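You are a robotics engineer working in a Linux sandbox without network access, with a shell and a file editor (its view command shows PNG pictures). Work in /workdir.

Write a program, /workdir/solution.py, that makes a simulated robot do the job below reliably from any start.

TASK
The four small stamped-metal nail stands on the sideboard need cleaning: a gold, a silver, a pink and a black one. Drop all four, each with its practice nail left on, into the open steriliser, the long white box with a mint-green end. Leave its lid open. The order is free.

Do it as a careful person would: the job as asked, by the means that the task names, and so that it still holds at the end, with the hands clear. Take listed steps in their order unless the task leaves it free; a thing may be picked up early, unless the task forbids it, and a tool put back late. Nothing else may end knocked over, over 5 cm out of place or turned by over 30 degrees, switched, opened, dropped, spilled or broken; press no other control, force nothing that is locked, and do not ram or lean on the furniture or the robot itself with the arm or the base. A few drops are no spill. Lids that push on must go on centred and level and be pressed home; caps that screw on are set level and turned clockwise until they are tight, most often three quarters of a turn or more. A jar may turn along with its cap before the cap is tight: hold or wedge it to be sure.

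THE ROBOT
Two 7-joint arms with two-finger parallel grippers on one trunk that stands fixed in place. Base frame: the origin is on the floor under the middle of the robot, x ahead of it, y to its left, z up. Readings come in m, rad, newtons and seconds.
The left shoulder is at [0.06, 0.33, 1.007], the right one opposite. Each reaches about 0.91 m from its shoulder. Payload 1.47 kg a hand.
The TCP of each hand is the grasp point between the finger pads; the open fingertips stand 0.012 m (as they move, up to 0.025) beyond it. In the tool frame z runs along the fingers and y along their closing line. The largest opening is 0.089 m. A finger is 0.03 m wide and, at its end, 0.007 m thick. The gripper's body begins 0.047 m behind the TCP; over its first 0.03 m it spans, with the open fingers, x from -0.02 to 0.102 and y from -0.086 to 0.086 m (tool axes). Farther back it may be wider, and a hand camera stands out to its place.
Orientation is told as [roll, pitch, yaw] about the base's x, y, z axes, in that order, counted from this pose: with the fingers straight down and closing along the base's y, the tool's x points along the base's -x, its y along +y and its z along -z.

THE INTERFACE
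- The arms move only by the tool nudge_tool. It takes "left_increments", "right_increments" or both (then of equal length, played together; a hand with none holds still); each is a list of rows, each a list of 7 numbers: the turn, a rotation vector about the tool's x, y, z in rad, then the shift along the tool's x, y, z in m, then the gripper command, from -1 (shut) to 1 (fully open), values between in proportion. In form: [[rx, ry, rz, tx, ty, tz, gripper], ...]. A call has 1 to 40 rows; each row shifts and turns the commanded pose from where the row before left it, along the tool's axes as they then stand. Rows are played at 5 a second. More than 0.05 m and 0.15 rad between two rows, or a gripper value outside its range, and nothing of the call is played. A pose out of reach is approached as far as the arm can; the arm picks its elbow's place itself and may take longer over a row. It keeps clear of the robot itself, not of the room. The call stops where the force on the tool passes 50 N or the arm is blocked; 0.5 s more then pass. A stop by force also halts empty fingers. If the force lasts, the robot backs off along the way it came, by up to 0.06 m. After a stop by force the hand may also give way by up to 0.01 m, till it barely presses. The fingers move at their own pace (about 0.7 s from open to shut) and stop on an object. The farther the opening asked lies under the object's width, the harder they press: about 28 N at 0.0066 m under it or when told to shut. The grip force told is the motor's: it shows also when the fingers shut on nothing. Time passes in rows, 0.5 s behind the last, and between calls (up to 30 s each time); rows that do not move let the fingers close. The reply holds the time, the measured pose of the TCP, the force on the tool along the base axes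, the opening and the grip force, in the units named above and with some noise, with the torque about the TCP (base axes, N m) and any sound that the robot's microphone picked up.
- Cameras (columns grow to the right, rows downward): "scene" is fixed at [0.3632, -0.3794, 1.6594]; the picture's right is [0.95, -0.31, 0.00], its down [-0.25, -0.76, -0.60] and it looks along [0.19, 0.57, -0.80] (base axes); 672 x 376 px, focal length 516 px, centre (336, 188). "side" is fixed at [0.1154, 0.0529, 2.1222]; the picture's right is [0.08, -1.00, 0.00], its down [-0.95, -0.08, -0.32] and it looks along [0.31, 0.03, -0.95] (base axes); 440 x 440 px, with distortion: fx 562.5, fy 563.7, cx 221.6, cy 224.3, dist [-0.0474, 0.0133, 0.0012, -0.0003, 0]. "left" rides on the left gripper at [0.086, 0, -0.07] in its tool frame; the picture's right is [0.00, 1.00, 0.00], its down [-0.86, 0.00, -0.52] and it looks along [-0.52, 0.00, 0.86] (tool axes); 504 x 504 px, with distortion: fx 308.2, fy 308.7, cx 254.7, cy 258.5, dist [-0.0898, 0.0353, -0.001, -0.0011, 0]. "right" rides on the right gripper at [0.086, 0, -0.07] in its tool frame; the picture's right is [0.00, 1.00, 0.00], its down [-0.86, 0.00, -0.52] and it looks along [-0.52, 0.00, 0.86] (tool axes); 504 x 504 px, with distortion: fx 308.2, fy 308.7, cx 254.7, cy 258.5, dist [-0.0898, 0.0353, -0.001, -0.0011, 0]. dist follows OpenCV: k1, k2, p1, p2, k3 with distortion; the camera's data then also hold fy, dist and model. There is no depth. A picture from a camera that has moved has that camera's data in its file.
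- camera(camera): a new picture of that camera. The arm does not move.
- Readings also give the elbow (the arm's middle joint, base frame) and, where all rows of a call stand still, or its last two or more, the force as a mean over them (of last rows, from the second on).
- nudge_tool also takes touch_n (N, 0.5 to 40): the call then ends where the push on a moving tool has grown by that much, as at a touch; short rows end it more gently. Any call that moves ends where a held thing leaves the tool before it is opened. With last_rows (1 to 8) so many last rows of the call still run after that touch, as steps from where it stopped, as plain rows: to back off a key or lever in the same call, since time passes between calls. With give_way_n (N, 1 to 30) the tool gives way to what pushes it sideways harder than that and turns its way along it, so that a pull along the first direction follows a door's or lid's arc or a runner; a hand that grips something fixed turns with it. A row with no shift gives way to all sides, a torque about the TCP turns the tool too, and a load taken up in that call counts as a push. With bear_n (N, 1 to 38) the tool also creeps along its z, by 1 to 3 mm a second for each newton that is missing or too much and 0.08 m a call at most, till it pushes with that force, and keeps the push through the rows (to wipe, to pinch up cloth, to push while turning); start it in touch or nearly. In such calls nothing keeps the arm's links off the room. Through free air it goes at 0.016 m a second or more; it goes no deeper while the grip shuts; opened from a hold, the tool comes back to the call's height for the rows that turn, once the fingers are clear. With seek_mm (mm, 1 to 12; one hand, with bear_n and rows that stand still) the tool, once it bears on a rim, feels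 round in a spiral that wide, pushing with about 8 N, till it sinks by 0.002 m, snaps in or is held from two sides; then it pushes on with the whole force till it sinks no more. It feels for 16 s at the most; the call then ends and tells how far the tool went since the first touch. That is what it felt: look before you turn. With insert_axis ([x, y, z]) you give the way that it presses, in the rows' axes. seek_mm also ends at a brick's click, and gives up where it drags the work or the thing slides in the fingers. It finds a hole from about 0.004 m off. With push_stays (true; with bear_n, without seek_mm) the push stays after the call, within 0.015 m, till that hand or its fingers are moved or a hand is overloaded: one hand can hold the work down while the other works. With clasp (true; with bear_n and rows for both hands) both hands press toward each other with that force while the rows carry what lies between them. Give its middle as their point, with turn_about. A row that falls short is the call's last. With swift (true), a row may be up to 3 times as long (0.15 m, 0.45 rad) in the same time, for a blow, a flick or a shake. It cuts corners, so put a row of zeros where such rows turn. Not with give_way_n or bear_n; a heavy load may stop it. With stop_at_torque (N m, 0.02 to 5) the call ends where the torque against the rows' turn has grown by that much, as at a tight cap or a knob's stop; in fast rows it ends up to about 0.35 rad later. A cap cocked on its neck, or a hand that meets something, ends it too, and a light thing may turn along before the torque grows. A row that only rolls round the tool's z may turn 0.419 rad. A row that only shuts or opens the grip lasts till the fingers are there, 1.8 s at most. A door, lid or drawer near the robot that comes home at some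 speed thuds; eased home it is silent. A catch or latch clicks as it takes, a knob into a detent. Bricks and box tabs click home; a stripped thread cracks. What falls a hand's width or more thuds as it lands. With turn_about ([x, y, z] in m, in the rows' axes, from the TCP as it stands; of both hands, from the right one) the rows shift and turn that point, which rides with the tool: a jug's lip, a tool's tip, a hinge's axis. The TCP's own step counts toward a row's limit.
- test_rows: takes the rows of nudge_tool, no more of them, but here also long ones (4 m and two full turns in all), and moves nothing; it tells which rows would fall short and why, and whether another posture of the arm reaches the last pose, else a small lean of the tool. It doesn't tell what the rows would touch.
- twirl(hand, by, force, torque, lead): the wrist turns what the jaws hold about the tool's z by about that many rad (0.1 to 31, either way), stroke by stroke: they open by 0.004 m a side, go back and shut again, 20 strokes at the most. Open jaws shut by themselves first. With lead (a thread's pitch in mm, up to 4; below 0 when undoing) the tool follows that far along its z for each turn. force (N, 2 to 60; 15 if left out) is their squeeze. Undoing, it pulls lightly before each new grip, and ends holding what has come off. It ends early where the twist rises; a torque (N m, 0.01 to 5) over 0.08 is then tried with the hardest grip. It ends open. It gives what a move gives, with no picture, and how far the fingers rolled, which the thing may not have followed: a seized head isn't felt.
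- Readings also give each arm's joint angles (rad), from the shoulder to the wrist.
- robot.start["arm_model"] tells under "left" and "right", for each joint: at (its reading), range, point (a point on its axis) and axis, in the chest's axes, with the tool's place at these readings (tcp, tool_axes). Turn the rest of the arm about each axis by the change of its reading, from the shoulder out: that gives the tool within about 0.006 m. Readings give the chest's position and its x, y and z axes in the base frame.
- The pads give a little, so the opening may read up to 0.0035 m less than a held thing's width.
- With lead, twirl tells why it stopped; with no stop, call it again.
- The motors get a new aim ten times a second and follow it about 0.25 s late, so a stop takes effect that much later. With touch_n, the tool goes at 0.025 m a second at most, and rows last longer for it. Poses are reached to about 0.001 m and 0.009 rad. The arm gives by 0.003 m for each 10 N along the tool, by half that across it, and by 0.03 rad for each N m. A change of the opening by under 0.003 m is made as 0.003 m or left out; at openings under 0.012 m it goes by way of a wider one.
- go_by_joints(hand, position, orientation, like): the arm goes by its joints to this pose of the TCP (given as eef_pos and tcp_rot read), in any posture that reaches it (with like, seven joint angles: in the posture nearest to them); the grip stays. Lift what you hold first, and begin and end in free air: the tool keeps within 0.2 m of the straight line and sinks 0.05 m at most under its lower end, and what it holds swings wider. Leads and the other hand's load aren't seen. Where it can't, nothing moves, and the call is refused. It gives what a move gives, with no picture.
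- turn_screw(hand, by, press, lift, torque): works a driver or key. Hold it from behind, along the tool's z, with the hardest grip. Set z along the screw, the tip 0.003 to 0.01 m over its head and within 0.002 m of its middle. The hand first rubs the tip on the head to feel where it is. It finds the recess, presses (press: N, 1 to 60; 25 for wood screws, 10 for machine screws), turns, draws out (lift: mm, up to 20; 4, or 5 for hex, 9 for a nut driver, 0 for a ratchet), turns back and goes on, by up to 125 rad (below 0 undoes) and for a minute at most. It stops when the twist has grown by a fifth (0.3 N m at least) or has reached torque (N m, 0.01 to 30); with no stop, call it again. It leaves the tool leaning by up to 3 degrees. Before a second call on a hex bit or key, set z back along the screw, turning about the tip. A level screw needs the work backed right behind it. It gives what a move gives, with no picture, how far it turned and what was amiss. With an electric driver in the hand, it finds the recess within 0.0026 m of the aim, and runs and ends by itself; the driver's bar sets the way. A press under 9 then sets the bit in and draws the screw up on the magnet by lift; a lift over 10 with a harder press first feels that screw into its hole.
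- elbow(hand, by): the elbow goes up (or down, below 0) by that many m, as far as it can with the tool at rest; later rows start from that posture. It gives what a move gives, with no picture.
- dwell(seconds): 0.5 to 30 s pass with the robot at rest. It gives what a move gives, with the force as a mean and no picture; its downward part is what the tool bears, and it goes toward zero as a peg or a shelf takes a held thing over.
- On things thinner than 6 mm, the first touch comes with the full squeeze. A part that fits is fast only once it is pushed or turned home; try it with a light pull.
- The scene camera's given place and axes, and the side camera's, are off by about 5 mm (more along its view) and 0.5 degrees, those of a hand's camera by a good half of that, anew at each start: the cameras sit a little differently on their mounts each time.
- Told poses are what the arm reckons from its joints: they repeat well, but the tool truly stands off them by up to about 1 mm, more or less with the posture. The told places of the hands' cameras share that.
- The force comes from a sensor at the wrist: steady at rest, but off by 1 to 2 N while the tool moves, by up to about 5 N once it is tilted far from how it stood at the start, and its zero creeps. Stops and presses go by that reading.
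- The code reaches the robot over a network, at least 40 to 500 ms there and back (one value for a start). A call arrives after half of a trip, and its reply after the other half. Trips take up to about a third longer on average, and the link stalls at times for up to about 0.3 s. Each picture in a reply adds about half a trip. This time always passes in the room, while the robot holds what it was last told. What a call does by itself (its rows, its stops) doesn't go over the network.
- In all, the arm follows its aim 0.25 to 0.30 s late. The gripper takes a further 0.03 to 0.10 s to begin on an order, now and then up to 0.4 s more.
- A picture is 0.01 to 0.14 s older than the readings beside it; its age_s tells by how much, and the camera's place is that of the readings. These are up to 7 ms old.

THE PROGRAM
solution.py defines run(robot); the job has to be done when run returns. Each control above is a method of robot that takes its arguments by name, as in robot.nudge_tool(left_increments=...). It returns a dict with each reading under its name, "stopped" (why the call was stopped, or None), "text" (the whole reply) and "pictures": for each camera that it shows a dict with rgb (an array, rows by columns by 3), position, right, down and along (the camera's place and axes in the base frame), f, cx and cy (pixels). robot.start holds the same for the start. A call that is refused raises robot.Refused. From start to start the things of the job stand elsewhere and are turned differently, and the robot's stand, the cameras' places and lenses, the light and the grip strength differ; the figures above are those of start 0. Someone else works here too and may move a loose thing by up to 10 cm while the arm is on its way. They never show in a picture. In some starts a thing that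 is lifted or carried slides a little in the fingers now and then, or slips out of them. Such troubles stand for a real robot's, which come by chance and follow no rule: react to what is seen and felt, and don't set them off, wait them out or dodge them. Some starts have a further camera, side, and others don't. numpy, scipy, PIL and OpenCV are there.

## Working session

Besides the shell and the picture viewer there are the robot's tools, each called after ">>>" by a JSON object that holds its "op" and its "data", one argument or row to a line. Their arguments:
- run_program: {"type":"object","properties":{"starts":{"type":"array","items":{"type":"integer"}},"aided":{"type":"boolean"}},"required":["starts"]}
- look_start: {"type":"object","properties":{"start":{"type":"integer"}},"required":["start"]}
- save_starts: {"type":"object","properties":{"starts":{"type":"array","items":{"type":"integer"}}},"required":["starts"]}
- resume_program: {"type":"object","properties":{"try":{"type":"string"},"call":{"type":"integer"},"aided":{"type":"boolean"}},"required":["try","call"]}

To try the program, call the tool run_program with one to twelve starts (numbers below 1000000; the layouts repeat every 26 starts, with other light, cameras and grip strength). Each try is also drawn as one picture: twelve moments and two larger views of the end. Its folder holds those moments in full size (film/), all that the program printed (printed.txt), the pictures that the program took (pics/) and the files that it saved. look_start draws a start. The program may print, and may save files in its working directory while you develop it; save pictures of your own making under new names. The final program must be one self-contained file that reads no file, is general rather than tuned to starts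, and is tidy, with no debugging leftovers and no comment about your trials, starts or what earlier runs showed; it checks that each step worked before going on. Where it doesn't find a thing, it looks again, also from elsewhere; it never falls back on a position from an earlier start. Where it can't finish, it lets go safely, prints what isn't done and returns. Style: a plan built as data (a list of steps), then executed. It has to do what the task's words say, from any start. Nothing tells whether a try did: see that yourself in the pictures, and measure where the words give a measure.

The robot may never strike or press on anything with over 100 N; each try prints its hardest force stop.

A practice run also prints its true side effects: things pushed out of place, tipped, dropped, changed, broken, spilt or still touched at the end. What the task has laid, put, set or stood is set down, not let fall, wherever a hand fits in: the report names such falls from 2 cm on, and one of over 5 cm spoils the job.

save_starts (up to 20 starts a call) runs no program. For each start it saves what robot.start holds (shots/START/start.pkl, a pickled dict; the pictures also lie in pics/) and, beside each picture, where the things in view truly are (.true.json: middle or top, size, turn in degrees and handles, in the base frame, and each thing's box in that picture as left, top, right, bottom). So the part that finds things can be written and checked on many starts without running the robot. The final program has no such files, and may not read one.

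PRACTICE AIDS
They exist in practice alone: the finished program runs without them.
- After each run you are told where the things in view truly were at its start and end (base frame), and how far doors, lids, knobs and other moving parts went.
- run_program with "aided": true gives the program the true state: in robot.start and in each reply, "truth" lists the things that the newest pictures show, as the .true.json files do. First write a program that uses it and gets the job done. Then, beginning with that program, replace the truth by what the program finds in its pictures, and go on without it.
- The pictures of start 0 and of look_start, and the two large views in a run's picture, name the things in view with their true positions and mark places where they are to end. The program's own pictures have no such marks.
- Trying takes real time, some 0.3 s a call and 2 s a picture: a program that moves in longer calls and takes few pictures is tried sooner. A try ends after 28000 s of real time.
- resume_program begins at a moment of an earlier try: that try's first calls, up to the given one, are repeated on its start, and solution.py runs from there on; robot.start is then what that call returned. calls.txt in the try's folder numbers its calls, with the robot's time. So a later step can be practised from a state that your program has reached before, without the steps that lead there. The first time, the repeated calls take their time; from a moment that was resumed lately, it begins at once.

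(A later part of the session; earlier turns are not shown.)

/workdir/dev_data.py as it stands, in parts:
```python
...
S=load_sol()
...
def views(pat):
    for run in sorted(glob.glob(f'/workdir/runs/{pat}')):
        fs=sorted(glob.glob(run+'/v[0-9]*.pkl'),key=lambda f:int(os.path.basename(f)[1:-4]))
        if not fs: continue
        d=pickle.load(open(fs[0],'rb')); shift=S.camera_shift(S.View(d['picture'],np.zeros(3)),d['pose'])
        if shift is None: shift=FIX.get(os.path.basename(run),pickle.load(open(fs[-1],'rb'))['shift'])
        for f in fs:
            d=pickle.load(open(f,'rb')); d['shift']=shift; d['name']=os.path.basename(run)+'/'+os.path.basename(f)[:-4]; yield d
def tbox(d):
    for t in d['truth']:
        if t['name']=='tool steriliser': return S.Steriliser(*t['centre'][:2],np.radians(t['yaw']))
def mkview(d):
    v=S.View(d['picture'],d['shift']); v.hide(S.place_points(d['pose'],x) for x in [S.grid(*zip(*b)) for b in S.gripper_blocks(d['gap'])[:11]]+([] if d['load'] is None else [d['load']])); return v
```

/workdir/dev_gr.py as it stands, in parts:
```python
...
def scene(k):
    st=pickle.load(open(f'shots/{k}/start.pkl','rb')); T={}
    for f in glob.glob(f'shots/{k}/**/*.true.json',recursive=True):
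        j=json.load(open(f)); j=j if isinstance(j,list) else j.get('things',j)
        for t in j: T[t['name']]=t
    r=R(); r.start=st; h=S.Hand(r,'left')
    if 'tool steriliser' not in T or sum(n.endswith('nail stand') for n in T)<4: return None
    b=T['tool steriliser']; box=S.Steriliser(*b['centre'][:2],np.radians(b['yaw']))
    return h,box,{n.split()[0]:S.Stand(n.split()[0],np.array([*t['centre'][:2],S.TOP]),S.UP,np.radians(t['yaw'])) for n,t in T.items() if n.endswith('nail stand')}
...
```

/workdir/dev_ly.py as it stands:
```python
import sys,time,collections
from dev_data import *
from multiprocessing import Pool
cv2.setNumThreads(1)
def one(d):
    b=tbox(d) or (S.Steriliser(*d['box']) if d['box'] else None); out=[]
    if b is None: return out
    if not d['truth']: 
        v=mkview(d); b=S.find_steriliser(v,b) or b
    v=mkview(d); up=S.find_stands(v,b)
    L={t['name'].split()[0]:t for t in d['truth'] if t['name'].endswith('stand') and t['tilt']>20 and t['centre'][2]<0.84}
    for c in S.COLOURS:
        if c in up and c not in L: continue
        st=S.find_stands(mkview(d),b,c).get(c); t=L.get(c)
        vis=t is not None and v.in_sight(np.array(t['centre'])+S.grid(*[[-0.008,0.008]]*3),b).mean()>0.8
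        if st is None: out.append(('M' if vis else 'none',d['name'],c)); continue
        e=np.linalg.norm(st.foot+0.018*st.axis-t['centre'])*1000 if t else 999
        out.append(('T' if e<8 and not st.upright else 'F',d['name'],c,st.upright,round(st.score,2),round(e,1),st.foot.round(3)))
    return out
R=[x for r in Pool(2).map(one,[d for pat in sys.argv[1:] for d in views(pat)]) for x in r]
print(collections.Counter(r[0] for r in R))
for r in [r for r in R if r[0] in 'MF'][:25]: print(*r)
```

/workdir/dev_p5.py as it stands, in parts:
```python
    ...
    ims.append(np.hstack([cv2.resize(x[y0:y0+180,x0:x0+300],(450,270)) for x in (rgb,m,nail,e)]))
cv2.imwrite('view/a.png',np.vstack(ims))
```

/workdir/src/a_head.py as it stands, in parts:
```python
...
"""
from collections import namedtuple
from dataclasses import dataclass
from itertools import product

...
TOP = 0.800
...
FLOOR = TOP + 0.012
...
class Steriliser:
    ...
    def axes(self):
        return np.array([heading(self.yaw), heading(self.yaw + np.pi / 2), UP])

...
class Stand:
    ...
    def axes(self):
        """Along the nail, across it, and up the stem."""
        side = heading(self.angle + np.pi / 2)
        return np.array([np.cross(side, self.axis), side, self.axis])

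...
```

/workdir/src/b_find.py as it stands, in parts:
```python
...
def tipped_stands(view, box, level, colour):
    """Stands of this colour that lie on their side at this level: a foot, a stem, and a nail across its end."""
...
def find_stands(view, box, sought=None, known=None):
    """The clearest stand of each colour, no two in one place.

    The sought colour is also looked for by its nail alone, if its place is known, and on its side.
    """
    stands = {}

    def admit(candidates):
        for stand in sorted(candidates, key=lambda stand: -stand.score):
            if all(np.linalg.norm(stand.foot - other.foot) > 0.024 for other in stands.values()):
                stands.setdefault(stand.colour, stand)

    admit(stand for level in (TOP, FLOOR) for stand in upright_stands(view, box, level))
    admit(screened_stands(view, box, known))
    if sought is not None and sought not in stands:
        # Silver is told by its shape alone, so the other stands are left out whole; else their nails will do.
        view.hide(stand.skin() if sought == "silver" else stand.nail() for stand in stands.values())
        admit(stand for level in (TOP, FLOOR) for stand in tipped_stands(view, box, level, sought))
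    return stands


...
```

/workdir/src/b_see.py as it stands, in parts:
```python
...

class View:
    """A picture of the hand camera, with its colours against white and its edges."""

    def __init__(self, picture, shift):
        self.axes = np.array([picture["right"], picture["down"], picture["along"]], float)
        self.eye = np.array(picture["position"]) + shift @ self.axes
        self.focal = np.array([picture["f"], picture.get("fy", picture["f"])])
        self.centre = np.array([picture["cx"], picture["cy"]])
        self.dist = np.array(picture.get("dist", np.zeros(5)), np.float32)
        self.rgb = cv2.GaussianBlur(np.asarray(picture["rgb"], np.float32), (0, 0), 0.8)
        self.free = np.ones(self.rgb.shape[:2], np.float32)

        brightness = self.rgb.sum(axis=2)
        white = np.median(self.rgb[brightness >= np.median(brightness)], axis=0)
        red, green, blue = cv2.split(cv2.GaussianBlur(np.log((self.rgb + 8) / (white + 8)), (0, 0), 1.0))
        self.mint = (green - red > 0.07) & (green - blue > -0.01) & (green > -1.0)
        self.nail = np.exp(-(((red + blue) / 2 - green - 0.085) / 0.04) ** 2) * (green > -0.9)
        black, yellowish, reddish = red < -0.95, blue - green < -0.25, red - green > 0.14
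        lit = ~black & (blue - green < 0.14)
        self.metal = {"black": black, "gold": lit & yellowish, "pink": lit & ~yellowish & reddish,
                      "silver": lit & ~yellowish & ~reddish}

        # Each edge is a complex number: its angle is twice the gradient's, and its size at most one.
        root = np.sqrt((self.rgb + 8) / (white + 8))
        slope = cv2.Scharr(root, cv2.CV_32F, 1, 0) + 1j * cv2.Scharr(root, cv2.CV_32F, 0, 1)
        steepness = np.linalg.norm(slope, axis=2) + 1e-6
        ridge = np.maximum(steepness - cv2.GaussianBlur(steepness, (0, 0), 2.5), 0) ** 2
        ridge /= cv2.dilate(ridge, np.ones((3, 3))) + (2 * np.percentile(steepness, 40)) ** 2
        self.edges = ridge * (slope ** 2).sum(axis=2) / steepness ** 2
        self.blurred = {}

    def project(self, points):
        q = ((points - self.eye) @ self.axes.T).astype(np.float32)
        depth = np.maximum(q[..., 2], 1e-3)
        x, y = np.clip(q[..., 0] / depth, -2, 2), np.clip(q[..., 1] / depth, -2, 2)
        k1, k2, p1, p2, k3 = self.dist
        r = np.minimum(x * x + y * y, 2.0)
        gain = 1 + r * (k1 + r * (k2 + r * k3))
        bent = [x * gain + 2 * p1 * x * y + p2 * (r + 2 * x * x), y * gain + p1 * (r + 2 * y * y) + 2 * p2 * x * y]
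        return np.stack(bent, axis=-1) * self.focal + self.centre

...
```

```bash
cd /workdir && export OMP_NUM_THREADS=1 && python dev_ly.py '023_start5' | head -30; awk '/^look/{l=$2} /^1(5[0-9]|6[0-9]|7[0-9])\./{print l,$1}' runs/023_start5/log.txt | head -8
```

```text
Counter({'none': 450, 'M': 78, 'T': 24, 'F': 13})
M 023_start5/v18 pink
M 023_start5/v20 pink
M 023_start5/v21 pink
M 023_start5/v22 pink
M 023_start5/v28 pink
M 023_start5/v31 pink
M 023_start5/v32 pink
F 023_start5/v36 pink True 1.19 15.5 [0.567 0.11  0.8  ]
M 023_start5/v38 pink
M 023_start5/v39 pink
M 023_start5/v40 pink
F 023_start5/v44 pink True 1.22 15.8 [0.567 0.109 0.8  ]
M 023_start5/v46 pink
M 023_start5/v47 pink
M 023_start5/v48 pink
M 023_start5/v52 pink
F 023_start5/v53 pink True 1.22 13.6 [0.569 0.111 0.8  ]
M 023_start5/v55 pink
M 023_start5/v56 pink
M 023_start5/v57 pink
F 023_start5/v61 pink True 1.32 13.9 [0.569 0.11  0.8  ]
M 023_start5/v63 pink
M 023_start5/v64 pink
M 023_start5/v65 pink
F 023_start5/v69 pink True 1.19 15.5 [0.567 0.11  0.8  ]
18 151.9
18 154.5
19 159.0
19 161.7
21 167.9
21 170.5
22 174.7
22 178.1
```

```bash
cd /workdir && export OMP_NUM_THREADS=1 && cat > dev_p6.py <<'E'
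import sys
from dev_data import *
ims=[]; run=sys.argv[1]; c=sys.argv[2]; D={d['name'].split('/')[1]:d for d in views(run)}
for n in sys.argv[3:]:
    d=D[n]; v=mkview(d); b=tbox(d) or S.Steriliser(*d['box'])
    t=[t for t in d['truth'] if t['name']==c+' nail stand'][0]; P=np.array(t['centre'])
    p=v.project(P).astype(int); r=int(0.04*308/((P-v.eye)@v.axes[2]))
    rgb=d['picture']['rgb'][:,:,::-1]
    m=np.zeros_like(rgb)+128
    for k,col in dict(black=(0,0,0),gold=(0,200,255),pink=(120,120,255),silver=(200,200,200)).items(): m[v.metal[k]]=col
    nail=np.dstack([(v.nail*255).astype(np.uint8)]*3); e=np.dstack([(np.abs(v.edges)*255).clip(0,255).astype(np.uint8)]*3)
    ims.append(np.vstack([cv2.resize(cv2.getRectSubPix(np.ascontiguousarray(x),(2*r,2*r),tuple(map(float,p))),(230,230),interpolation=cv2.INTER_CUBIC) for x in (rgb,m,nail,e)]))
    cv2.putText(ims[-1],n,(5,20),0,0.6,(0,255,255),2); print(n,t['centre'],t['yaw'],t['tilt'])
cv2.imwrite('view/a.png',np.hstack(ims))
E
python dev_p6.py 023_start5 pink v18 v19 v20 v22 v28 v30 v31 v36
```

```text
v18 [0.564, 0.097, 0.811] 139.0 107
v19 [0.564, 0.097, 0.811] 139.0 107
v20 [0.564, 0.097, 0.811] 139.0 107
v22 [0.564, 0.097, 0.811] 139.0 107
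v28 [0.564, 0.097, 0.811] 139.0 107
v30 [0.564, 0.097, 0.811] 139.0 107
v31 [0.576, 0.12, 0.811] 152.0 107
v36 [0.576, 0.12, 0.811] 152.0 107
```

View /workdir/view/a.png

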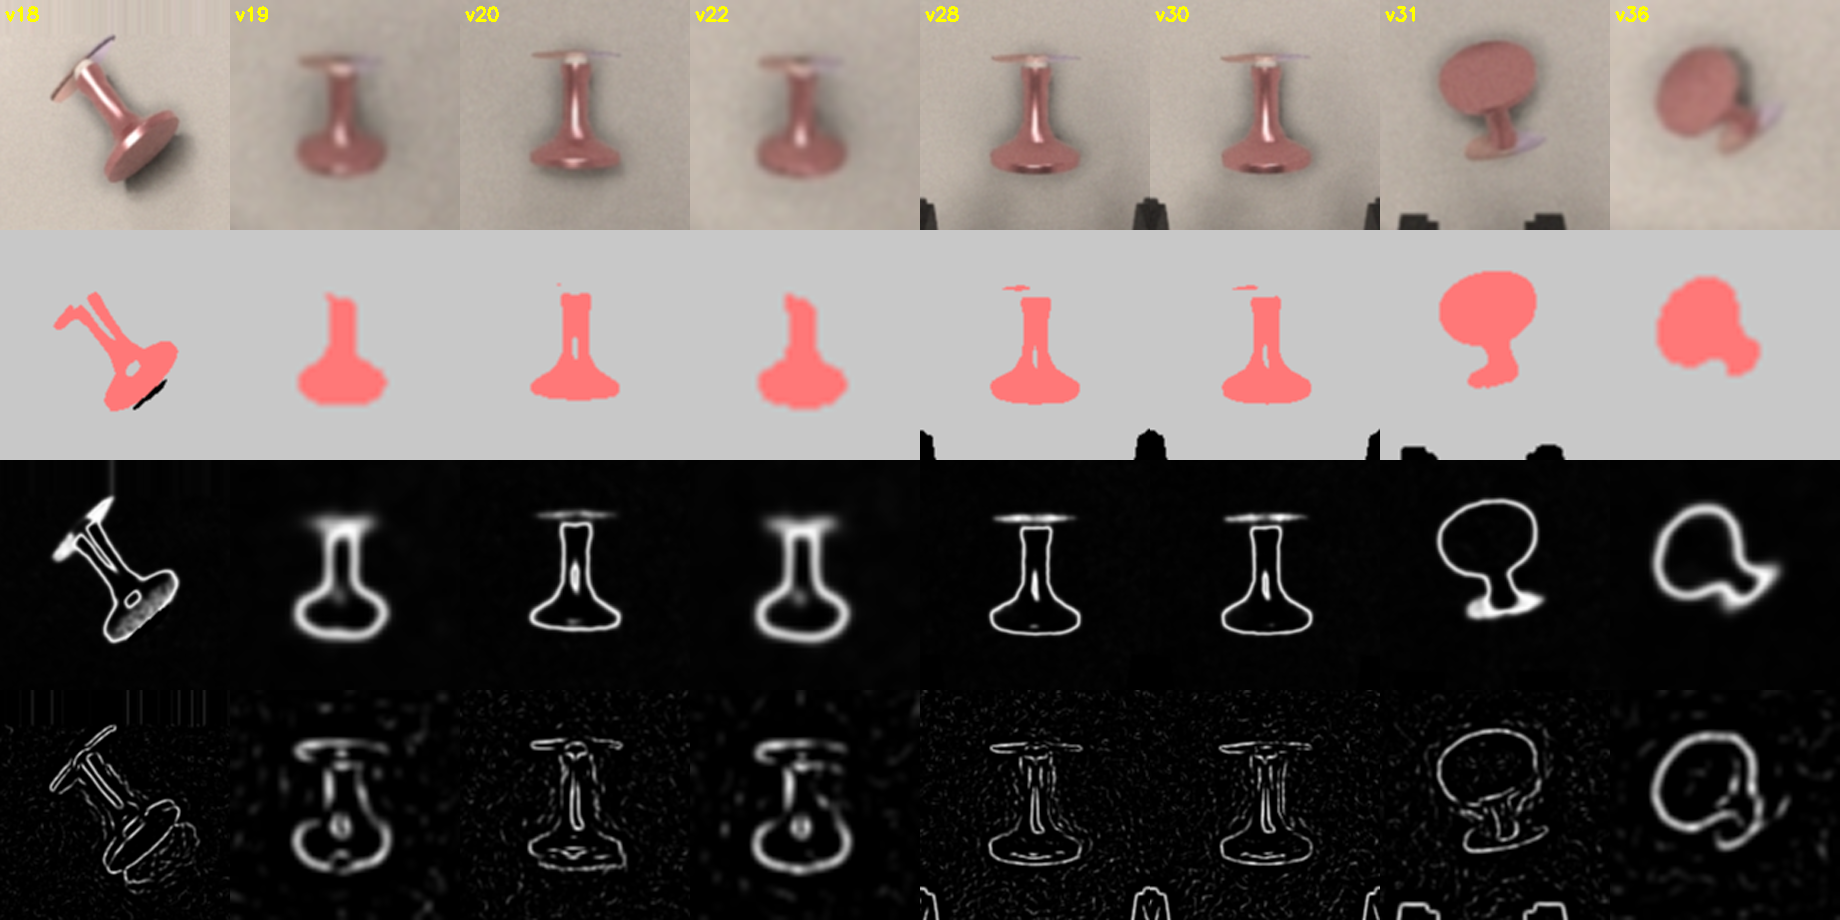

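```bash
cd /workdir && export OMP_NUM_THREADS=1 && python - <<'E'
def sub(p,old,new):
    s=open(p).read(); assert s.count(old)==1,(p,old); open(p,'w').write(s.replace(old,new))
sub('src/a_head.py','from collections import namedtuple\n','from collections import namedtuple\nfrom copy import copy\n')
sub('src/b_see.py','''        slope = cv2.Scharr(root, cv2.CV_32F, 1, 0) + 1j * cv2.Scharr(root, cv2.CV_32F, 0, 1)
''','''        slope = gradient(root)
''')
sub('src/b_see.py','''class View:
''','''def gradient(image):
    return (cv2.Scharr(image, cv2.CV_32F, 1, 0) + 1j * cv2.Scharr(image, cv2.CV_32F, 0, 1)) / 32


class View:
''')
sub('src/b_see.py','''    def project(self, points):
''','''    def outlined(self, mask):
        """This view with the outline of a mask among its edges, which shadows beside a thing don't blur."""
        border = (gradient(cv2.GaussianBlur(mask.astype(np.float32), (0, 0), 0.8)) / 0.38) ** 2
        other = copy(self)
        other.edges, other.blurred = np.where(np.abs(border) > np.abs(self.edges), border, self.edges), {}
        return other

    def project(self, points):
''')
sub('src/b_see.py','steepness = np.linalg.norm(slope, axis=2) + 1e-6','steepness = np.linalg.norm(slope, axis=2) + 1e-7')
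sub('src/b_find.py','''        admit(stand for level in (TOP, FLOOR) for stand in tipped_stands(view, box, level, sought))
''','''        view = view if sought == "silver" else view.outlined(view.metal[sought])
        admit(stand for level in (TOP, FLOOR) for stand in tipped_stands(view, box, level, sought))
''')
s=open('dev_ly.py').read()
s=s.replace("R=[x for r in Pool(2).map(one,[d for pat in sys.argv[1:] for d in views(pat)]) for x in r]","R=[x for r in Pool(2).map(one,[d for pat in sys.argv[1:] for d in views(pat) if int(d['name'].split('/v')[1])<=(45 if d['name'][:3] in ('017','020') else 66)]) for x in r]").replace('[:25]','[:45]')
open('dev_ly.py','w').write(s)
E
nproc; time python dev_ly.py '023_start5' '017_start0' '01[12]*' '015*'
```

```text
1
Counter({'none': 415, 'T': 94, 'F': 6, 'M': 4})
M 023_start5/v32 pink
F 023_start5/v36 pink True 1.19 15.5 [0.567 0.11  0.8  ]
F 023_start5/v44 pink True 1.22 15.8 [0.567 0.109 0.8  ]
F 023_start5/v53 pink True 1.22 13.6 [0.569 0.111 0.8  ]
M 023_start5/v57 pink
F 023_start5/v61 pink True 1.32 13.9 [0.569 0.11  0.8  ]
M 017_start0/v19 pink
F 012_start10/v03 black False 1.73 8.6 [0.691 0.223 0.828]
F 012_start34/v14 pink False 1.41 999 [0.509 0.144 0.816]
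M 012_start36/v06 black
real	2m37.869s
user	4m47.009s
sys	0m4.196s
```

```bash
cd /workdir && ls && cat build.sh && wc -l src/* && cat src/d_job.py
```

```text
__pycache__
build.sh
dev_box.py
dev_cam.py
dev_cl.py
dev_crop.py
dev_data.py
dev_elb.py
dev_gr.py
dev_ik.py
dev_lib.py
dev_look.py
dev_ly.py
dev_margin.py
dev_mont.py
dev_p1.py
dev_p2.py
dev_p3.py
dev_p4.py
dev_p5.py
dev_p6.py
dev_part.py
dev_show.py
dev_st.py
dev_tab.py
dev_tips.py
dev_tr.py
dev_views.py
dev_wall.py
pics
runs
shots
solution.py
src
start0
view
cd /workdir/src
case $1 in
 final) cat a_head.py b_see.py b_find.py c_motion.py d_job.py > ../solution.py;;
 log) cat a_head.py b_see.py b_find.py c_motion.py d_job.py z_log.py > ../solution.py;;
 *) cat a_head.py b_see.py b_find.py c_motion.py d_job.py z_log.py $1 > ../solution.py;;
esac
python -m py_compile ../solution.py
  244 src/a_head.py
   13 src/b_aided.py
  204 src/b_find.py
  170 src/b_see.py
  242 src/c_motion.py
  251 src/d_job.py
   22 src/y_p10.py
   28 src/y_p11.py
   36 src/y_p5.py
    9 src/y_p6.py
   40 src/y_p7.py
   24 src/y_p8.py
    3 src/y_p9.py
   31 src/z_log.py
 1317 total
# ---------------------------------------------------------------- the steps of the job

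class Job:
    def __init__(self, robot):
        self.robot = robot
        self.hand = Hand(robot, "left")
        self.camera_shift = np.zeros(3)
        self.box = None
        self.stands = {}
        self.clutter = np.zeros(len(FLOOR_SPOTS), bool)
        self.load = np.zeros((0, 3))
        self.source = None

    def is_in(self, colour):
        return colour in self.stands and self.box.contains(self.stands[colour].foot)

    def picture(self):
        return View(self.robot.camera(camera="left")["pictures"]["left"], self.camera_shift)

    def look(self, sought=None):
        """Update the places of the steriliser and the stands; gives the steriliser and stands just seen."""
        view = self.picture()
        shapes = [grid(*zip(*block)) for block in gripper_blocks(self.hand.gap)[:BLOCKS_IN_VIEW]]
        view.hide(place_points(self.hand.pose, shape) for shape in shapes + [self.load] * self.hand.holding)
        box = find_steriliser(view, self.box)
        if box is not None:
            for colour in filter(self.is_in, COLOURS):
                self.stands[colour] = self.stands[colour].moved(self.box, box)
            self.box = box
        seen = {} if self.box is None else find_stands(view, self.box, sought, self.stands.get(sought))
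        shifts = [np.linalg.norm(seen[name].foot - self.stands[name].foot) for name in filter(self.is_in, seen)]
        if shifts and max(shifts) < 0.004:
            box = self.box  # what stands in it has not moved, so neither has the steriliser
        self.stands.update(seen)
        if box is not None and box.contains(self.hand.pose[:3]) and not self.hand.holding:
            in_sight, busy = floor_clutter(view, box, seen.values())
            self.clutter[in_sight] = busy[in_sight]
        return box, seen

    def contents(self):
        """What the hand has to keep clear of in the steriliser."""
        stands = [self.stands[colour] for colour in filter(self.is_in, COLOURS)]
        return stands + [Clutter(self.box.to_world(FLOOR_SPOTS[self.clutter]))] if self.clutter.sum() > 5 else stands

    def rise(self):
        if self.hand.pose[2] < TRAVEL_Z - 0.01:
            self.hand.move(at_height(self.hand.pose, TRAVEL_Z))

    def travel(self, goal):
        self.rise()
        points = gripper_skin(max(self.hand.gap, self.hand.opening))
        if self.hand.holding:
            points = np.vstack([points, self.load])
        for pose in plan_way(self.hand, goal, self.box, points):
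            self.hand.move(pose)

    def recover(self):
        """After a setback: open fingers that hold nothing, and come up to the travelling height."""
        self.hand.play([np.zeros(6)] * 3)
        if self.hand.opening == 0 and not self.hand.holding:
            self.hand.set_opening(NARROW_OPENING)
        self.rise()

    def lookouts(self):
        return [pitched(self.hand.pose_at(np.array(point), yaw), pitch) for *point, yaw, pitch in LOOKOUTS]

    def facing_steriliser(self, along=0.0, before=0.0):
        """A pose that looks into the steriliser, so far along it from its middle and so far before it."""
        yaw = self.hand.pose_at(self.box.to_world([CAVITY_MID + along, -before, TRAVEL_Z]), self.box.facing)[3]
        aside = before * np.tan(np.clip(yaw - self.box.facing, -0.8, 0.8))
        return self.hand.pose_at(self.box.to_world([CAVITY_MID + along + aside, -before, TRAVEL_Z]), self.box.facing)

    def tour(self, poses):
        """Go to each of these poses in turn and yield there; one that can't be reached is left out."""
        for pose in poses:
            try:
                self.travel(pose)
            except Setback as setback:
                print(f"Looking elsewhere: {setback}.")
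                self.recover()
            else:
                yield pose

    def park_right_hand(self):
        Hand(self.robot, "right").swing_to(RIGHT_PARK)

    def bring_left_hand_over(self):
        """First forward and then to the right, which swings the elbow away from the side wall."""
        x, y, z = self.hand.pose[:3]
        if x < FRONT_X:
            self.hand.swing_to((FRONT_X, y, z))
        self.hand.swing_to((FRONT_X, 0.0, LOOKOUTS[0][2]))

    def settle_arm(self):
        self.hand.change_posture(self.lookouts()[0], POSTURE)

    def calibrate_camera(self):
        """Measure where the hand camera really sits, from the open fingertips in its picture."""
        for _ in self.tour(self.lookouts()):
            shift = camera_shift(self.picture(), self.hand.pose)
            if shift is not None:
                self.camera_shift = shift
                break
        else:
            print("The fingertips were not made out; the camera is used as it is told.")
        self.hand.set_opening(NARROW_OPENING)

    def locate_steriliser(self):
        nearby = [] if self.box is None else [self.facing_steriliser(along, STANDOFF) for along in (0.07, -0.07)]
        for _ in self.tour(nearby + self.lookouts()):
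            if self.look()[0] is not None:
                return
        raise Setback("the steriliser was not found")

    def search(self, colour):
        """Look for a stand from here, from the lookouts and from above the steriliser."""
        self.stands.pop(colour, None)
        self.rise()
        if colour in self.look(colour)[1]:
            return
        first, *others = self.lookouts()
        for poses in (lambda: [first], lambda: [self.facing_steriliser(along) for along in (0, 0.06, -0.06)],
                      lambda: others):
            for _ in self.tour(poses()):
                if colour in self.look(colour)[1]:
                    return
        raise Setback(f"the {colour} stand was not found")

    def aim_at(self, colour):
        """Plan the grasp of a stand; the fingers go to its opening with the next move."""
        others = [stand for name, stand in self.stands.items() if name != colour]
        pose, self.hand.opening = plan_grasp(self.hand, self.stands[colour], [self.box, *others])
        return pose

    def pick_up(self, colour):
        hand = self.hand
        if not GOOD_TWIST[0] < hand.joints[2] < GOOD_TWIST[1]:
            self.travel(self.lookouts()[0])
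            attempt(self, Step("settle_arm"))
        self.travel(at_height(self.aim_at(colour), TRAVEL_Z))
        for _ in range(6):
            if colour not in self.look(colour)[1]:
                self.search(colour)
            if self.is_in(colour):
                return
            pose = self.aim_at(colour)
            # Beside the steriliser the last look is taken from higher up, to see over its wall.
            hover = at_height(pose, TRAVEL_Z if self.box.distance(pose[:3]) < 0.06 else HOVER_Z)
            error = np.abs(hover - hand.pose)
            if error[:3].max() < 0.005 and error[3] < 0.2:
                break
            if error[:2].max() > 0.01 or error[3] > 0.2:
                self.travel(at_height(pose, TRAVEL_Z))
            else:
                hand.move(hover)
        else:
            raise Setback(f"the {colour} stand does not stay in one place")
        hand.move(at_height(pose, hover[2] - 0.012))
        if hand.feel_down(pose) > 0.005:
            raise Setback(f"the fingers met something above the {colour} stand")
        hand.set_opening(0)
        if not hand.holding:
            raise Setback(f"the fingers shut beside the {colour} stand")
        self.source = hand.pose
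        self.load = (self.stands.pop(colour).skin() - hand.pose[:3]) @ tool_axes(hand.pose)
        self.rise()

    def set_down(self, colour):
        hand = self.hand
        self.travel(self.facing_steriliser(before=STANDOFF))
        for _ in range(6):
            if self.look()[0] is None:
                self.locate_steriliser()
            hand.check_hold()
            pose = plan_release(hand, self.box, self.contents(), self.load)
            error = np.abs(at_height(pose, TRAVEL_Z) - hand.pose)
            if error[:3].max() < 0.007 and error[3] < 0.1:
                break
            self.travel(at_height(pose, TRAVEL_Z))
        else:
            raise Setback("the steriliser does not stay in one place")
        hand.move(at_height(pose, TRAVEL_Z - 0.008))
        left = hand.feel_down(pose)
        hand.check_hold()
        if left > 0.022:
            raise Setback(f"the {colour} stand met something above the steriliser's floor")
        hand.set_opening(hand.gap + RELEASE)
        self.rise()

    def put_in(self, colour):
        """Bring one stand into the steriliser and see it there; start afresh after a setback."""
        if self.is_in(colour):
            return
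        for _ in range(5):
            try:
                if not self.hand.holding and colour not in self.stands:
                    self.search(colour)
                if not self.hand.holding and not self.is_in(colour):
                    self.pick_up(colour)
                if self.hand.holding:
                    self.set_down(colour)
                self.travel(self.facing_steriliser())
                self.look(colour)
                if self.is_in(colour):
                    return
            except Setback as setback:
                print(f"Trying again: {setback}.")
                if not self.is_in(colour):
                    self.stands.pop(colour, None)
                self.recover()
        raise Setback(f"the {colour} stand could not be put in")

    def take_stock(self):
        """Look into the steriliser, and forget the stands that don't show there with their nails."""
        self.travel(self.facing_steriliser())
        self.stands = self.look()[1]

    def let_go(self):
        """Put a stand that is still in the hand back where it was taken, or else down here."""
        if self.hand.holding:
            next(self.tour([at_height(self.source, TRAVEL_Z)]), None)
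        if self.hand.holding:
            self.hand.feel_down(at_height(self.hand.pose, self.source[2]))
            self.hand.set_opening(self.hand.gap + RELEASE)
        self.recover()

    def withdraw(self):
        self.travel(self.lookouts()[0])


def attempt(job, step):
    try:
        getattr(job, step.action)(*step.arguments)
    except (Setback, job.robot.Refused) as setback:
        print(f"The step {step.action} failed: {setback}.")
        return False
    return True


def run(robot):
    job = Job(robot)
    for step in PLAN:
        if not attempt(job, step):
            attempt(job, Step("let_go"))
            if step.vital:
                break
    missing = [colour for colour in COLOURS if not job.is_in(colour)]
    for colour in missing:
        print(f"Not done: the {colour} stand was not seen in the steriliser with its nail on.")
    if not missing:
        print("All four stands are in the steriliser, with their nails on.")
```

```bash
cd /workdir && cat src/a_head.py src/c_motion.py
```

```text
"""Put the four nail stands, with their practice nails on, into the open steriliser.

The left hand does the work and finds everything with its own camera. It takes each stand from
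above, with the pads along the stem and the nail, and sets it down on the steriliser's floor.
Lengths are in metres and angles in radians.
"""
from collections import namedtuple
from copy import copy
from dataclasses import dataclass
from itertools import product

import cv2
import numpy as np
from scipy.ndimage import map_coordinates
from scipy.spatial import cKDTree
from scipy.spatial.transform import Rotation

Step = namedtuple("Step", "action arguments vital", defaults=((), False))

COLOURS = ("black", "silver", "pink", "gold")
FILL = [Step("put_in", (colour,)) for colour in COLOURS]
PLAN = [
    Step("park_right_hand"),
    Step("bring_left_hand_over"),
    Step("settle_arm"),
    Step("calibrate_camera"),
    Step("locate_steriliser", vital=True),
    *FILL,
    Step("take_stock"),
    *FILL,  # this round only fetches what the stock-taking has missed
    Step("withdraw"),
]

# The sideboard's top, and the heights of the TCP over it. The hand travels low, under the shelf.
TOP = 0.800
TRAVEL_Z = TOP + 0.130
HOVER_Z = TOP + 0.085
UP = np.array([0.0, 0.0, 1.0])
WORK_AREA = ((0.26, -0.27), (0.95, 0.55))

# Lookouts: x, y, z, heading and upward pitch of the hand. They lie in front of the shelf, and so far
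# to the right that the elbow stays away from the side wall.
LOOKOUTS = [
    (0.40, -0.05, 1.12, 0.9, 0.3),
    (0.43, 0.00, 1.12, 0.3, 0.3),
    (0.42, 0.04, 1.04, 0.6, 0.0),
    (0.38, -0.08, 1.08, -0.3, 0.1),
    (0.43, 0.06, 1.12, 1.4, 0.2),
]
FRONT_X = 0.43

# The left arm's joints at the first lookout. While the third one stays within these bounds, the elbow
# keeps over the shoulder or inside it; with a twisted upper arm it would swing out against the wall.
POSTURE = (0.65, 0.21, 0.40, 1.36, -0.36, 1.69, -1.22)
GOOD_TWIST = (0.10, 0.65)
RIGHT_PARK = (0.26, -0.36, 1.16)

# A stand: its outline as (height, radius), and the outline of its nail as (along, half width).
FOOT_RADIUS = 0.016
STAND_PROFILE = [(0.0, 0.016), (0.0035, 0.016), (0.010, 0.007), (0.015, 0.0042), (0.028, 0.0042),
                 (0.034, 0.005)]
NAIL_HEIGHT = 0.036
NAIL_PROFILE = [(-0.0148, 0.0), (-0.0135, 0.0035), (-0.0105, 0.0053), (-0.006, 0.0058), (0.0, 0.0058),
                (0.005, 0.0052), (0.010, 0.0036), (0.0148, 0.0)]

# The steriliser in its own frame: u runs toward the green end, v toward the lid.
FLOOR = TOP + 0.012
RIM = TOP + 0.062
PANEL = TOP + 0.067
CAVITY_U = (-0.131, 0.072)
CAVITY_V = (-0.048, 0.048)
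CAVITY_MID = -0.0295
HINGE_V = 0.056
LID_LEAN = np.radians(15)
SLOTS = [(CAVITY_MID + du, -0.008) for du in (0.066, 0.022, -0.022, -0.066)]
STANDOFF = 0.09

# The arm and its gripper.
FINGERS_DOWN = np.diag([-1.0, 1.0, -1.0])
FULL_OPENING = 0.089
NARROW_OPENING = 0.016
RELEASE = 0.010
TIP = 0.0245
BLOCKS_IN_VIEW = 11
OPEN_TIP = np.array([0.015, 0.0497, 0.012])
WRIST_BACK, WRIST_ASIDE, WRIST_REACH = 0.247, 0.076, 0.630
WRIST_MARGIN = 0.45
TOUCH = 2.5
ENOUGH_ROOM = 0.006


class Setback(Exception):
    """A step did not work out as expected."""


def heading(angle):
    return np.array([np.cos(angle), np.sin(angle), 0.0])


def wrap(angle):
    return (angle + np.pi) % (2 * np.pi) - np.pi


def grid(*axes):
    return np.array(list(product(*axes)), float)


def span(half, step):
    return np.arange(-round(half / step), round(half / step) + 1) * step


# ---------------------------------------------------------------- the things and their shapes

def block_distance(points, low, high):
    """Signed distance from points to a block with these two corners."""
    out = np.maximum(np.subtract(low, points), np.subtract(points, high))
    return np.linalg.norm(np.maximum(out, 0), axis=-1) + np.minimum(out.max(axis=-1), 0)


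@dataclass
class Steriliser:
    x: float
    y: float
    yaw: float

    @property
    def place(self):
        return np.array([self.x, self.y, self.yaw])

    @property
    def facing(self):
        """The heading that looks across the opening at the lid."""
        return wrap(self.yaw + np.pi / 2 - 1) + 1

    @property
    def axes(self):
        return np.array([heading(self.yaw), heading(self.yaw + np.pi / 2), UP])

    def to_world(self, points):
        return np.asarray(points) @ self.axes + [self.x, self.y, 0]

    def to_local(self, points):
        return (np.asarray(points) - [self.x, self.y, 0]) @ self.axes.T

    def contains(self, points):
        u, v, _ = self.to_local(points).T
        return (CAVITY_U[0] < u) & (u < CAVITY_U[1]) & (CAVITY_V[0] < v) & (v < CAVITY_V[1])

    def distance(self, points):
        """Distance from points to the walls, the green end, the lamp and the open lid."""
        p = self.to_local(points)
        shell = block_distance(p, (-0.1375, -0.055, 0), (0.08, 0.055, RIM))
        hollow = block_distance(p, (CAVITY_U[0], CAVITY_V[0], -1), (CAVITY_U[1], CAVITY_V[1], 2))
        green_end = block_distance(p, (0.079, -0.055, 0), (0.1375, 0.055, PANEL + 0.002))
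        lamp = block_distance(p, (-0.122, 0.034, RIM - 0.022), (0.064, 0.05, RIM - 0.006))
        c, s = np.cos(LID_LEAN), np.sin(LID_LEAN)
        by_lid = (p - [0, HINGE_V, RIM]) @ np.array([[1, 0, 0], [0, c, s], [0, -s, c]])
        lid = block_distance(by_lid, (-0.139, 0, 0), (0.08, 0.008, 0.114))
        return np.min([np.maximum(shell, -hollow), green_end, lamp, lid], axis=0)


@dataclass
class Stand:
    colour: str
    foot: np.ndarray
    axis: np.ndarray
    angle: float
    score: float = 0.0

    @property
    def upright(self):
        return self.axis[2] > 0.8

    def moved(self, old, new):
        """The same stand after the steriliser that holds it went from one place to another."""
        return Stand(self.colour, new.to_world(old.to_local(self.foot)), self.axis @ old.axes.T @ new.axes,
                     self.angle + new.yaw - old.yaw, self.score)

    @property
    def axes(self):
        """Along the nail, across it, and up the stem."""
        side = heading(self.angle + np.pi / 2)
        return np.array([np.cross(side, self.axis), side, self.axis])

    def nail(self):
        """Points around the nail."""
        rim = [(along, side * half, NAIL_HEIGHT) for along, half in NAIL_PROFILE for side in (-1, 1)]
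        return self.foot + rim @ self.axes

    def skin(self):
        """Points on the foot, the stem and the nail."""
        body = [radius * heading(turn * np.pi / 6) + height * UP
                for height, radius in STAND_PROFILE for turn in range(12)]
        return np.vstack([self.foot + body @ self.axes, self.nail()])

    def distance(self, points):
        p = points - self.foot
        height = p @ self.axis
        radius = np.linalg.norm(p - height[..., None] * self.axis, axis=-1)
        if not self.upright:
            return np.maximum(radius - FOOT_RADIUS, np.abs(height - 0.019) - 0.019)
        foot = np.maximum(radius - FOOT_RADIUS, height - 0.008)
        frame = np.array([heading(self.angle), heading(self.angle + np.pi / 2), UP])
        return np.minimum(foot, block_distance(p @ frame.T, (-0.015, -0.006, 0), (0.015, 0.006, 0.038)))


class Clutter:
    """Something on the steriliser's floor, over these spots, that was not made out as a stand."""

    def __init__(self, spots):
        self.spots = cKDTree(spots[:, :2])

    def distance(self, points):
        return np.maximum(self.spots.query(points[..., :2])[0] - 0.005, points[..., 2] - FLOOR - 0.038)


def gripper_blocks(opening):
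    """The gripper as blocks (low corner, high corner) in the tool frame; the fingers come first."""
    g = opening / 2
    tip = TIP - 0.0125 * (max(opening - 0.032, 0) / (FULL_OPENING - 0.032)) ** 1.6
    knuckle = 0.058 + 0.63 * g
    finger = [((-0.015, g, tip - 0.011), (0.015, g + 0.007, tip)),
              ((-0.015, g, tip - 0.040), (0.015, g + 0.014, tip - 0.011)),
              ((-0.015, g, tip - 0.050), (0.015, g + 0.021, tip - 0.040)),
              ((-0.015, min(g, 0.012), tip - 0.060), (0.015, (g + 0.021 + knuckle) / 2, tip - 0.050)),
              ((-0.015, min(g, 0.012), -0.060), (0.015, knuckle, tip - 0.060))]
    other = [((low[0], -high[1], low[2]), (high[0], -low[1], high[2])) for low, high in finger]
    body = [((-0.028, -0.054, -0.085), (0.028, 0.054, -0.047)),
            ((-0.037, -0.054, -0.150), (0.037, 0.054, -0.085)),
            ((-0.058, -0.020, -0.123), (-0.037, 0.020, -0.078)),
            ((0.068, -0.018, -0.095), (0.103, 0.018, -0.047))]
    return finger + other + body


def gripper_skin(opening):
    """Points on the edges of the gripper's blocks, in the tool frame."""
    points = []
    for low, high in gripper_blocks(opening):
        cloud = grid(*(np.linspace(a, b, int((b - a) / 0.011) + 2) for a, b in zip(low, high)))
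        on_faces = np.isclose(cloud, low) | np.isclose(cloud, high)
        points.append(cloud[on_faces.sum(axis=1) >= 2])
    return np.vstack(points)


# ---------------------------------------------------------------- moving a hand

def tool_axes(pose):
    """A pose is x, y, z, the heading, and the lean as a rotation about the base's x and y."""
    lean = Rotation.from_rotvec([pose[4], pose[5], 0])
    return (lean * Rotation.from_rotvec(pose[3] * UP)).as_matrix() @ FINGERS_DOWN


def place_points(pose, points):
    return points @ tool_axes(pose).T + pose[:3]


def at_height(pose, z):
    return np.array([pose[0], pose[1], z, *pose[3:]])


def pitched(pose, pitch):
    """The pose with the fingers tipped up ahead by this much more."""
    return np.array([*pose[:4], *(pose[4:] + pitch * heading(pose[3] - np.pi / 2)[:2])])


class Hand:
    def __init__(self, robot, side):
        self.robot, self.side = robot, side
        self.reading = robot.start
        self.opening = FULL_OPENING
        self.shoulder = np.add(robot.start["chest position"], robot.start["arm_model"][side]["point"][0])

    @property
    def gap(self):
        return self.reading[f"{self.side}_finger_gap"]

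    @property
    def joints(self):
        return self.reading[f"{self.side}_joint angles"]

    @property
    def holding(self):
        return self.opening == 0 and self.gap > 0.005

    @property
    def pose(self):
        """The measured pose; its heading counts the whole turns of the last joint."""
        position = np.array(self.reading[f"{self.side}_eef_pos"])
        turn = Rotation.from_euler("xyz", self.reading[f"{self.side}_tcp_rot"])
        _, _, z, w = turn.as_quat()
        yaw = 2 * np.arctan2(z, w)
        lean = (turn * Rotation.from_rotvec(-yaw * UP)).as_rotvec()
        roughly = self.bearing(position) + np.pi + self.joints[6]
        return np.array([*position, roughly + wrap(yaw - roughly), *lean[:2]])

    def check_hold(self):
        if not self.holding:
            raise Setback("the stand slipped out of the fingers")

    def bearing(self, point):
        return np.arctan2(point[1] - self.shoulder[1], point[0] - self.shoulder[0])

    def can_face(self, point, yaw):
        """Whether this heading keeps the last joint well away from its stops."""
        return WRIST_MARGIN <= yaw - self.bearing(point) <= 2 * np.pi - WRIST_MARGIN

    def pose_at(self, point, yaw):
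        """A pose with the fingers down, leaning outward only as far as the reach demands."""
        bearing = self.bearing(point)
        yaw = np.clip(yaw, bearing + WRIST_MARGIN, bearing + 2 * np.pi - WRIST_MARGIN)
        out, up = np.linalg.norm(point[:2] - self.shoulder[:2]), max(point[2], TRAVEL_Z) - self.shoulder[2]
        leans = np.linspace(0, 0.6, 61)
        reach = np.hypot(out - WRIST_BACK * np.sin(leans) - WRIST_ASIDE * np.cos(leans),
                         up + WRIST_BACK * np.cos(leans) - WRIST_ASIDE * np.sin(leans))
        lean = leans[min(np.sum(reach > WRIST_REACH), len(leans) - 1)]
        return np.array([*point, yaw, *(lean * heading(bearing - np.pi / 2)[:2])])

    def play(self, rows, **options):
        """Play rows of turn and shift; True if they all ran."""
        grip = 2 * self.opening / FULL_OPENING - 1
        rows = [[*map(float, row), float(grip)] for row in rows]
        for first in range(0, len(rows), 40):
            self.reading = self.robot.nudge_tool(**{f"{self.side}_increments": rows[first:first + 40]}, **options)
            if self.reading["stopped"]:
                return False
        return True

    def rows_to(self, goal, step, eased):
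        start = self.pose
        change = goal - start
        size = max(np.linalg.norm(change[:3]) / step, (abs(change[3]) + np.linalg.norm(change[4:])) / 0.14)
        speeds = np.ones(max(1, int(np.ceil(size))))
        if eased:
            speeds = np.concatenate([[0.5], speeds, [0.5, 0.15]])
        poses = start + np.outer(np.concatenate([[0], np.cumsum(speeds)]) / speeds.sum(), change)
        axes = [tool_axes(pose) for pose in poses]
        return [[*Rotation.from_matrix(axes[i].T @ axes[i + 1]).as_rotvec(),
                 *(axes[i].T @ (poses[i + 1, :3] - poses[i, :3]))] for i in range(len(speeds))]

    def move(self, goal):
        """Go straight to a pose through free air and check the arrival."""
        for _ in range(3):
            loaded = self.holding
            finished = self.play(self.rows_to(goal, 0.025 if loaded else 0.04, eased=True))
            if loaded:
                self.check_hold()
            if not finished:
                raise Setback(f"the {self.side} arm was stopped: {self.reading['stopped']}")
            error = np.abs(goal - self.pose)
            if error[:3].max() < 0.005 and error[3:].max() < 0.04:
                return
        raise Setback(f"the {self.side} hand does not reach {np.round(goal[:3], 3)}")

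    def swing_to(self, point):
        """Go straight to a point with the fingers down and the last joint at rest."""
        start = self.pose
        self.move(np.array([*point, start[3] + self.bearing(point) - self.bearing(start), 0, 0]))

    def change_posture(self, goal, joints):
        """Go by the joints to a pose close by, in the posture nearest to these angles."""
        turn = Rotation.from_matrix(tool_axes(goal) @ FINGERS_DOWN).as_euler("xyz")
        self.reading = self.robot.go_by_joints(hand=self.side, position=goal[:3].tolist(),
                                               orientation=turn.tolist(), like=list(joints))
        if self.reading["stopped"] or np.abs(np.subtract(self.joints, joints)).max() > 0.3:
            raise Setback(f"the {self.side} arm did not reach its posture")

    def feel_down(self, goal):
        """Go down slowly till the pose or a touch; gives the height that was left."""
        for _ in range(3):
            before = self.pose[2]
            if self.play(self.rows_to(goal, 0.004, eased=False), touch_n=TOUCH) or before - self.pose[2] < 0.002:
                break
            if self.pose[2] - goal[2] < 0.003 or self.opening == 0 and not self.holding:
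                break
        return self.pose[2] - goal[2]

    def set_opening(self, opening):
        self.opening = min(opening, FULL_OPENING)
        for _ in range(3):
            self.play([np.zeros(6)] * 4)
            pressing = self.reading[f"{self.side}_finger_force"] > 5
            if pressing if opening == 0 else abs(self.gap - self.opening) < 0.004:
                return
        raise Setback(f"the fingers stay at an opening of {self.gap:.3f} m")


# ---------------------------------------------------------------- choosing poses and ways

def clearance(poses, points, obstacles):
    """For each pose, how far these tool points stay from the obstacles."""
    placed = np.array([place_points(pose, points) for pose in poses])
    return np.min([thing.distance(placed).min(axis=1) for thing in obstacles], axis=0)


def line_clearance(start, goal, points, obstacles):
    count = int(max(np.linalg.norm(goal[:3] - start[:3]) / 0.008, abs(goal[3] - start[3]) / 0.08)) + 2
    return clearance(np.linspace(start, goal, count), points, obstacles).min()


def plan_grasp(hand, stand, obstacles):
    """The pose and opening with which to take a stand: best with the pads along its nail and the hand plumb."""
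    if stand.upright:
        tips = stand.foot + 0.015 * UP
        options = [(skew, 0.040) for skew in span(np.pi / 2, np.pi / 12)]
        options += [(skew, 0.024) for skew in span(np.pi / 12, np.pi / 12)]
    else:
        tips = stand.foot + 0.004 * stand.axis - 0.010 * UP
        options = [(skew, opening) for skew in span(0.3, 0.15) for opening in (0.050, 0.042)]
    present = hand.pose[3]
    for pitches in ([0.0], [-0.25, 0.25], [-0.45, 0.45])[:3 if stand.upright else 1]:
        grasps = []
        for (skew, opening), half_turns, pitch in product(options, range(-3, 4), pitches):
            yaw = stand.angle + skew + half_turns * np.pi
            if hand.can_face(tips, yaw):
                pose = pitched(hand.pose_at(tips + TIP * UP, yaw), pitch)
                pose[:3] = tips - TIP * tool_axes(pose)[:, 2]
                room = line_clearance(at_height(pose, TRAVEL_Z), pose, gripper_skin(opening), obstacles)
                merit = min(room, 0.010) - 0.003 * abs(skew) - 0.0007 * abs(yaw - present) + 0.05 * opening
                if room > 0.002:
                    grasps.append((merit, pose, opening))
        if grasps:
            return max(grasps, key=lambda grasp: grasp[0])[1:]
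    raise Setback(f"the hand finds no room around the {stand.colour} stand")


def plan_release(hand, box, contents, load):
    """The pose at which the held stand is on the steriliser's floor, clear of walls and neighbours."""
    points = np.vstack([gripper_skin(hand.gap + RELEASE), load])
    obstacles = [box, *contents]
    spots = np.vstack([SLOTS, grid(CAVITY_MID + span(0.07, 0.01), -0.008 + span(0.02, 0.01))])
    options = [(spot, turn, drop) for spot in spots for turn in span(1.5, 0.5) for drop in (0.0, 0.015, 0.030)]

    def cost(option):
        spot, turn, drop = option
        away = np.linalg.norm(SLOTS - spot, axis=1)
        return 0.1 * away.min() + 0.0001 * away.argmin() + 0.001 * abs(turn) + 0.3 * drop

    best = None
    for option in sorted(options, key=cost):
        if best is not None and best[0] >= ENOUGH_ROOM - cost(option):
            break
        spot, turn, drop = option
        target = box.to_world([*spot, FLOOR + drop])
        pose = hand.pose_at(target, box.facing + turn)
        held = place_points(pose, load)
        pose[:3] += target - [*(held.min(axis=0) + held.max(axis=0))[:2] / 2, held[:, 2].min()]
        room = min(ENOUGH_ROOM, clearance([pose], points, obstacles)[0])
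        if drop and contents:
            room = min(room, clearance([at_height(pose, pose[2] - drop)], load, contents)[0])
        if room > 0.002 and (best is None or room - cost(option) > best[0]):
            room = min(room, line_clearance(at_height(pose, TRAVEL_Z), pose, points, obstacles))
            if room > 0.002 and (best is None or room - cost(option) > best[0]):
                best = room - cost(option), pose
    if best is None:
        raise Setback("there is no room for the hand in the steriliser")
    return best[1]


def plan_way(hand, goal, box, points):
    """Poses that lead to the goal around the lid; the hand is high only in front of the shelf."""
    start = hand.pose
    head, tail = [start], [goal]
    if start[2] > TRAVEL_Z + 0.03 and goal[2] < TRAVEL_Z + 0.03:
        head.append(hand.pose_at(np.array([min(start[0], FRONT_X), start[1], TRAVEL_Z]), start[3]))
    if goal[2] > TRAVEL_Z + 0.03 and start[2] < TRAVEL_Z + 0.03:
        tail.insert(0, hand.pose_at(np.array([min(goal[0], FRONT_X), goal[1], TRAVEL_Z]), goal[3]))
    if box is None:
        return head[1:] + tail
    a, b = head[-1], tail[0]
    detours = [[]]
    for x in (0.50, 0.45, 0.40, 0.36):
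        near_a = hand.pose_at(np.array([min(x, a[0]), a[1], a[2]]), a[3])
        near_b = hand.pose_at(np.array([min(x, b[0]), b[1], b[2]]), b[3])
        detours += [[near_a], [near_b], [near_a, near_b]]
    wanted = min(0.03, clearance(head + tail, points, [box]).min() - 0.004)
    rooms = []
    for detour in detours:
        way = head + detour + tail
        rooms.append(min(line_clearance(p, q, points, [box]) for p, q in zip(way, way[1:])))
        if rooms[-1] >= wanted:
            return way[1:]
    if max(rooms) < 0.005:
        raise Setback("there is no clear way past the steriliser")
    return (head + detours[int(np.argmax(rooms))] + tail)[1:]
```

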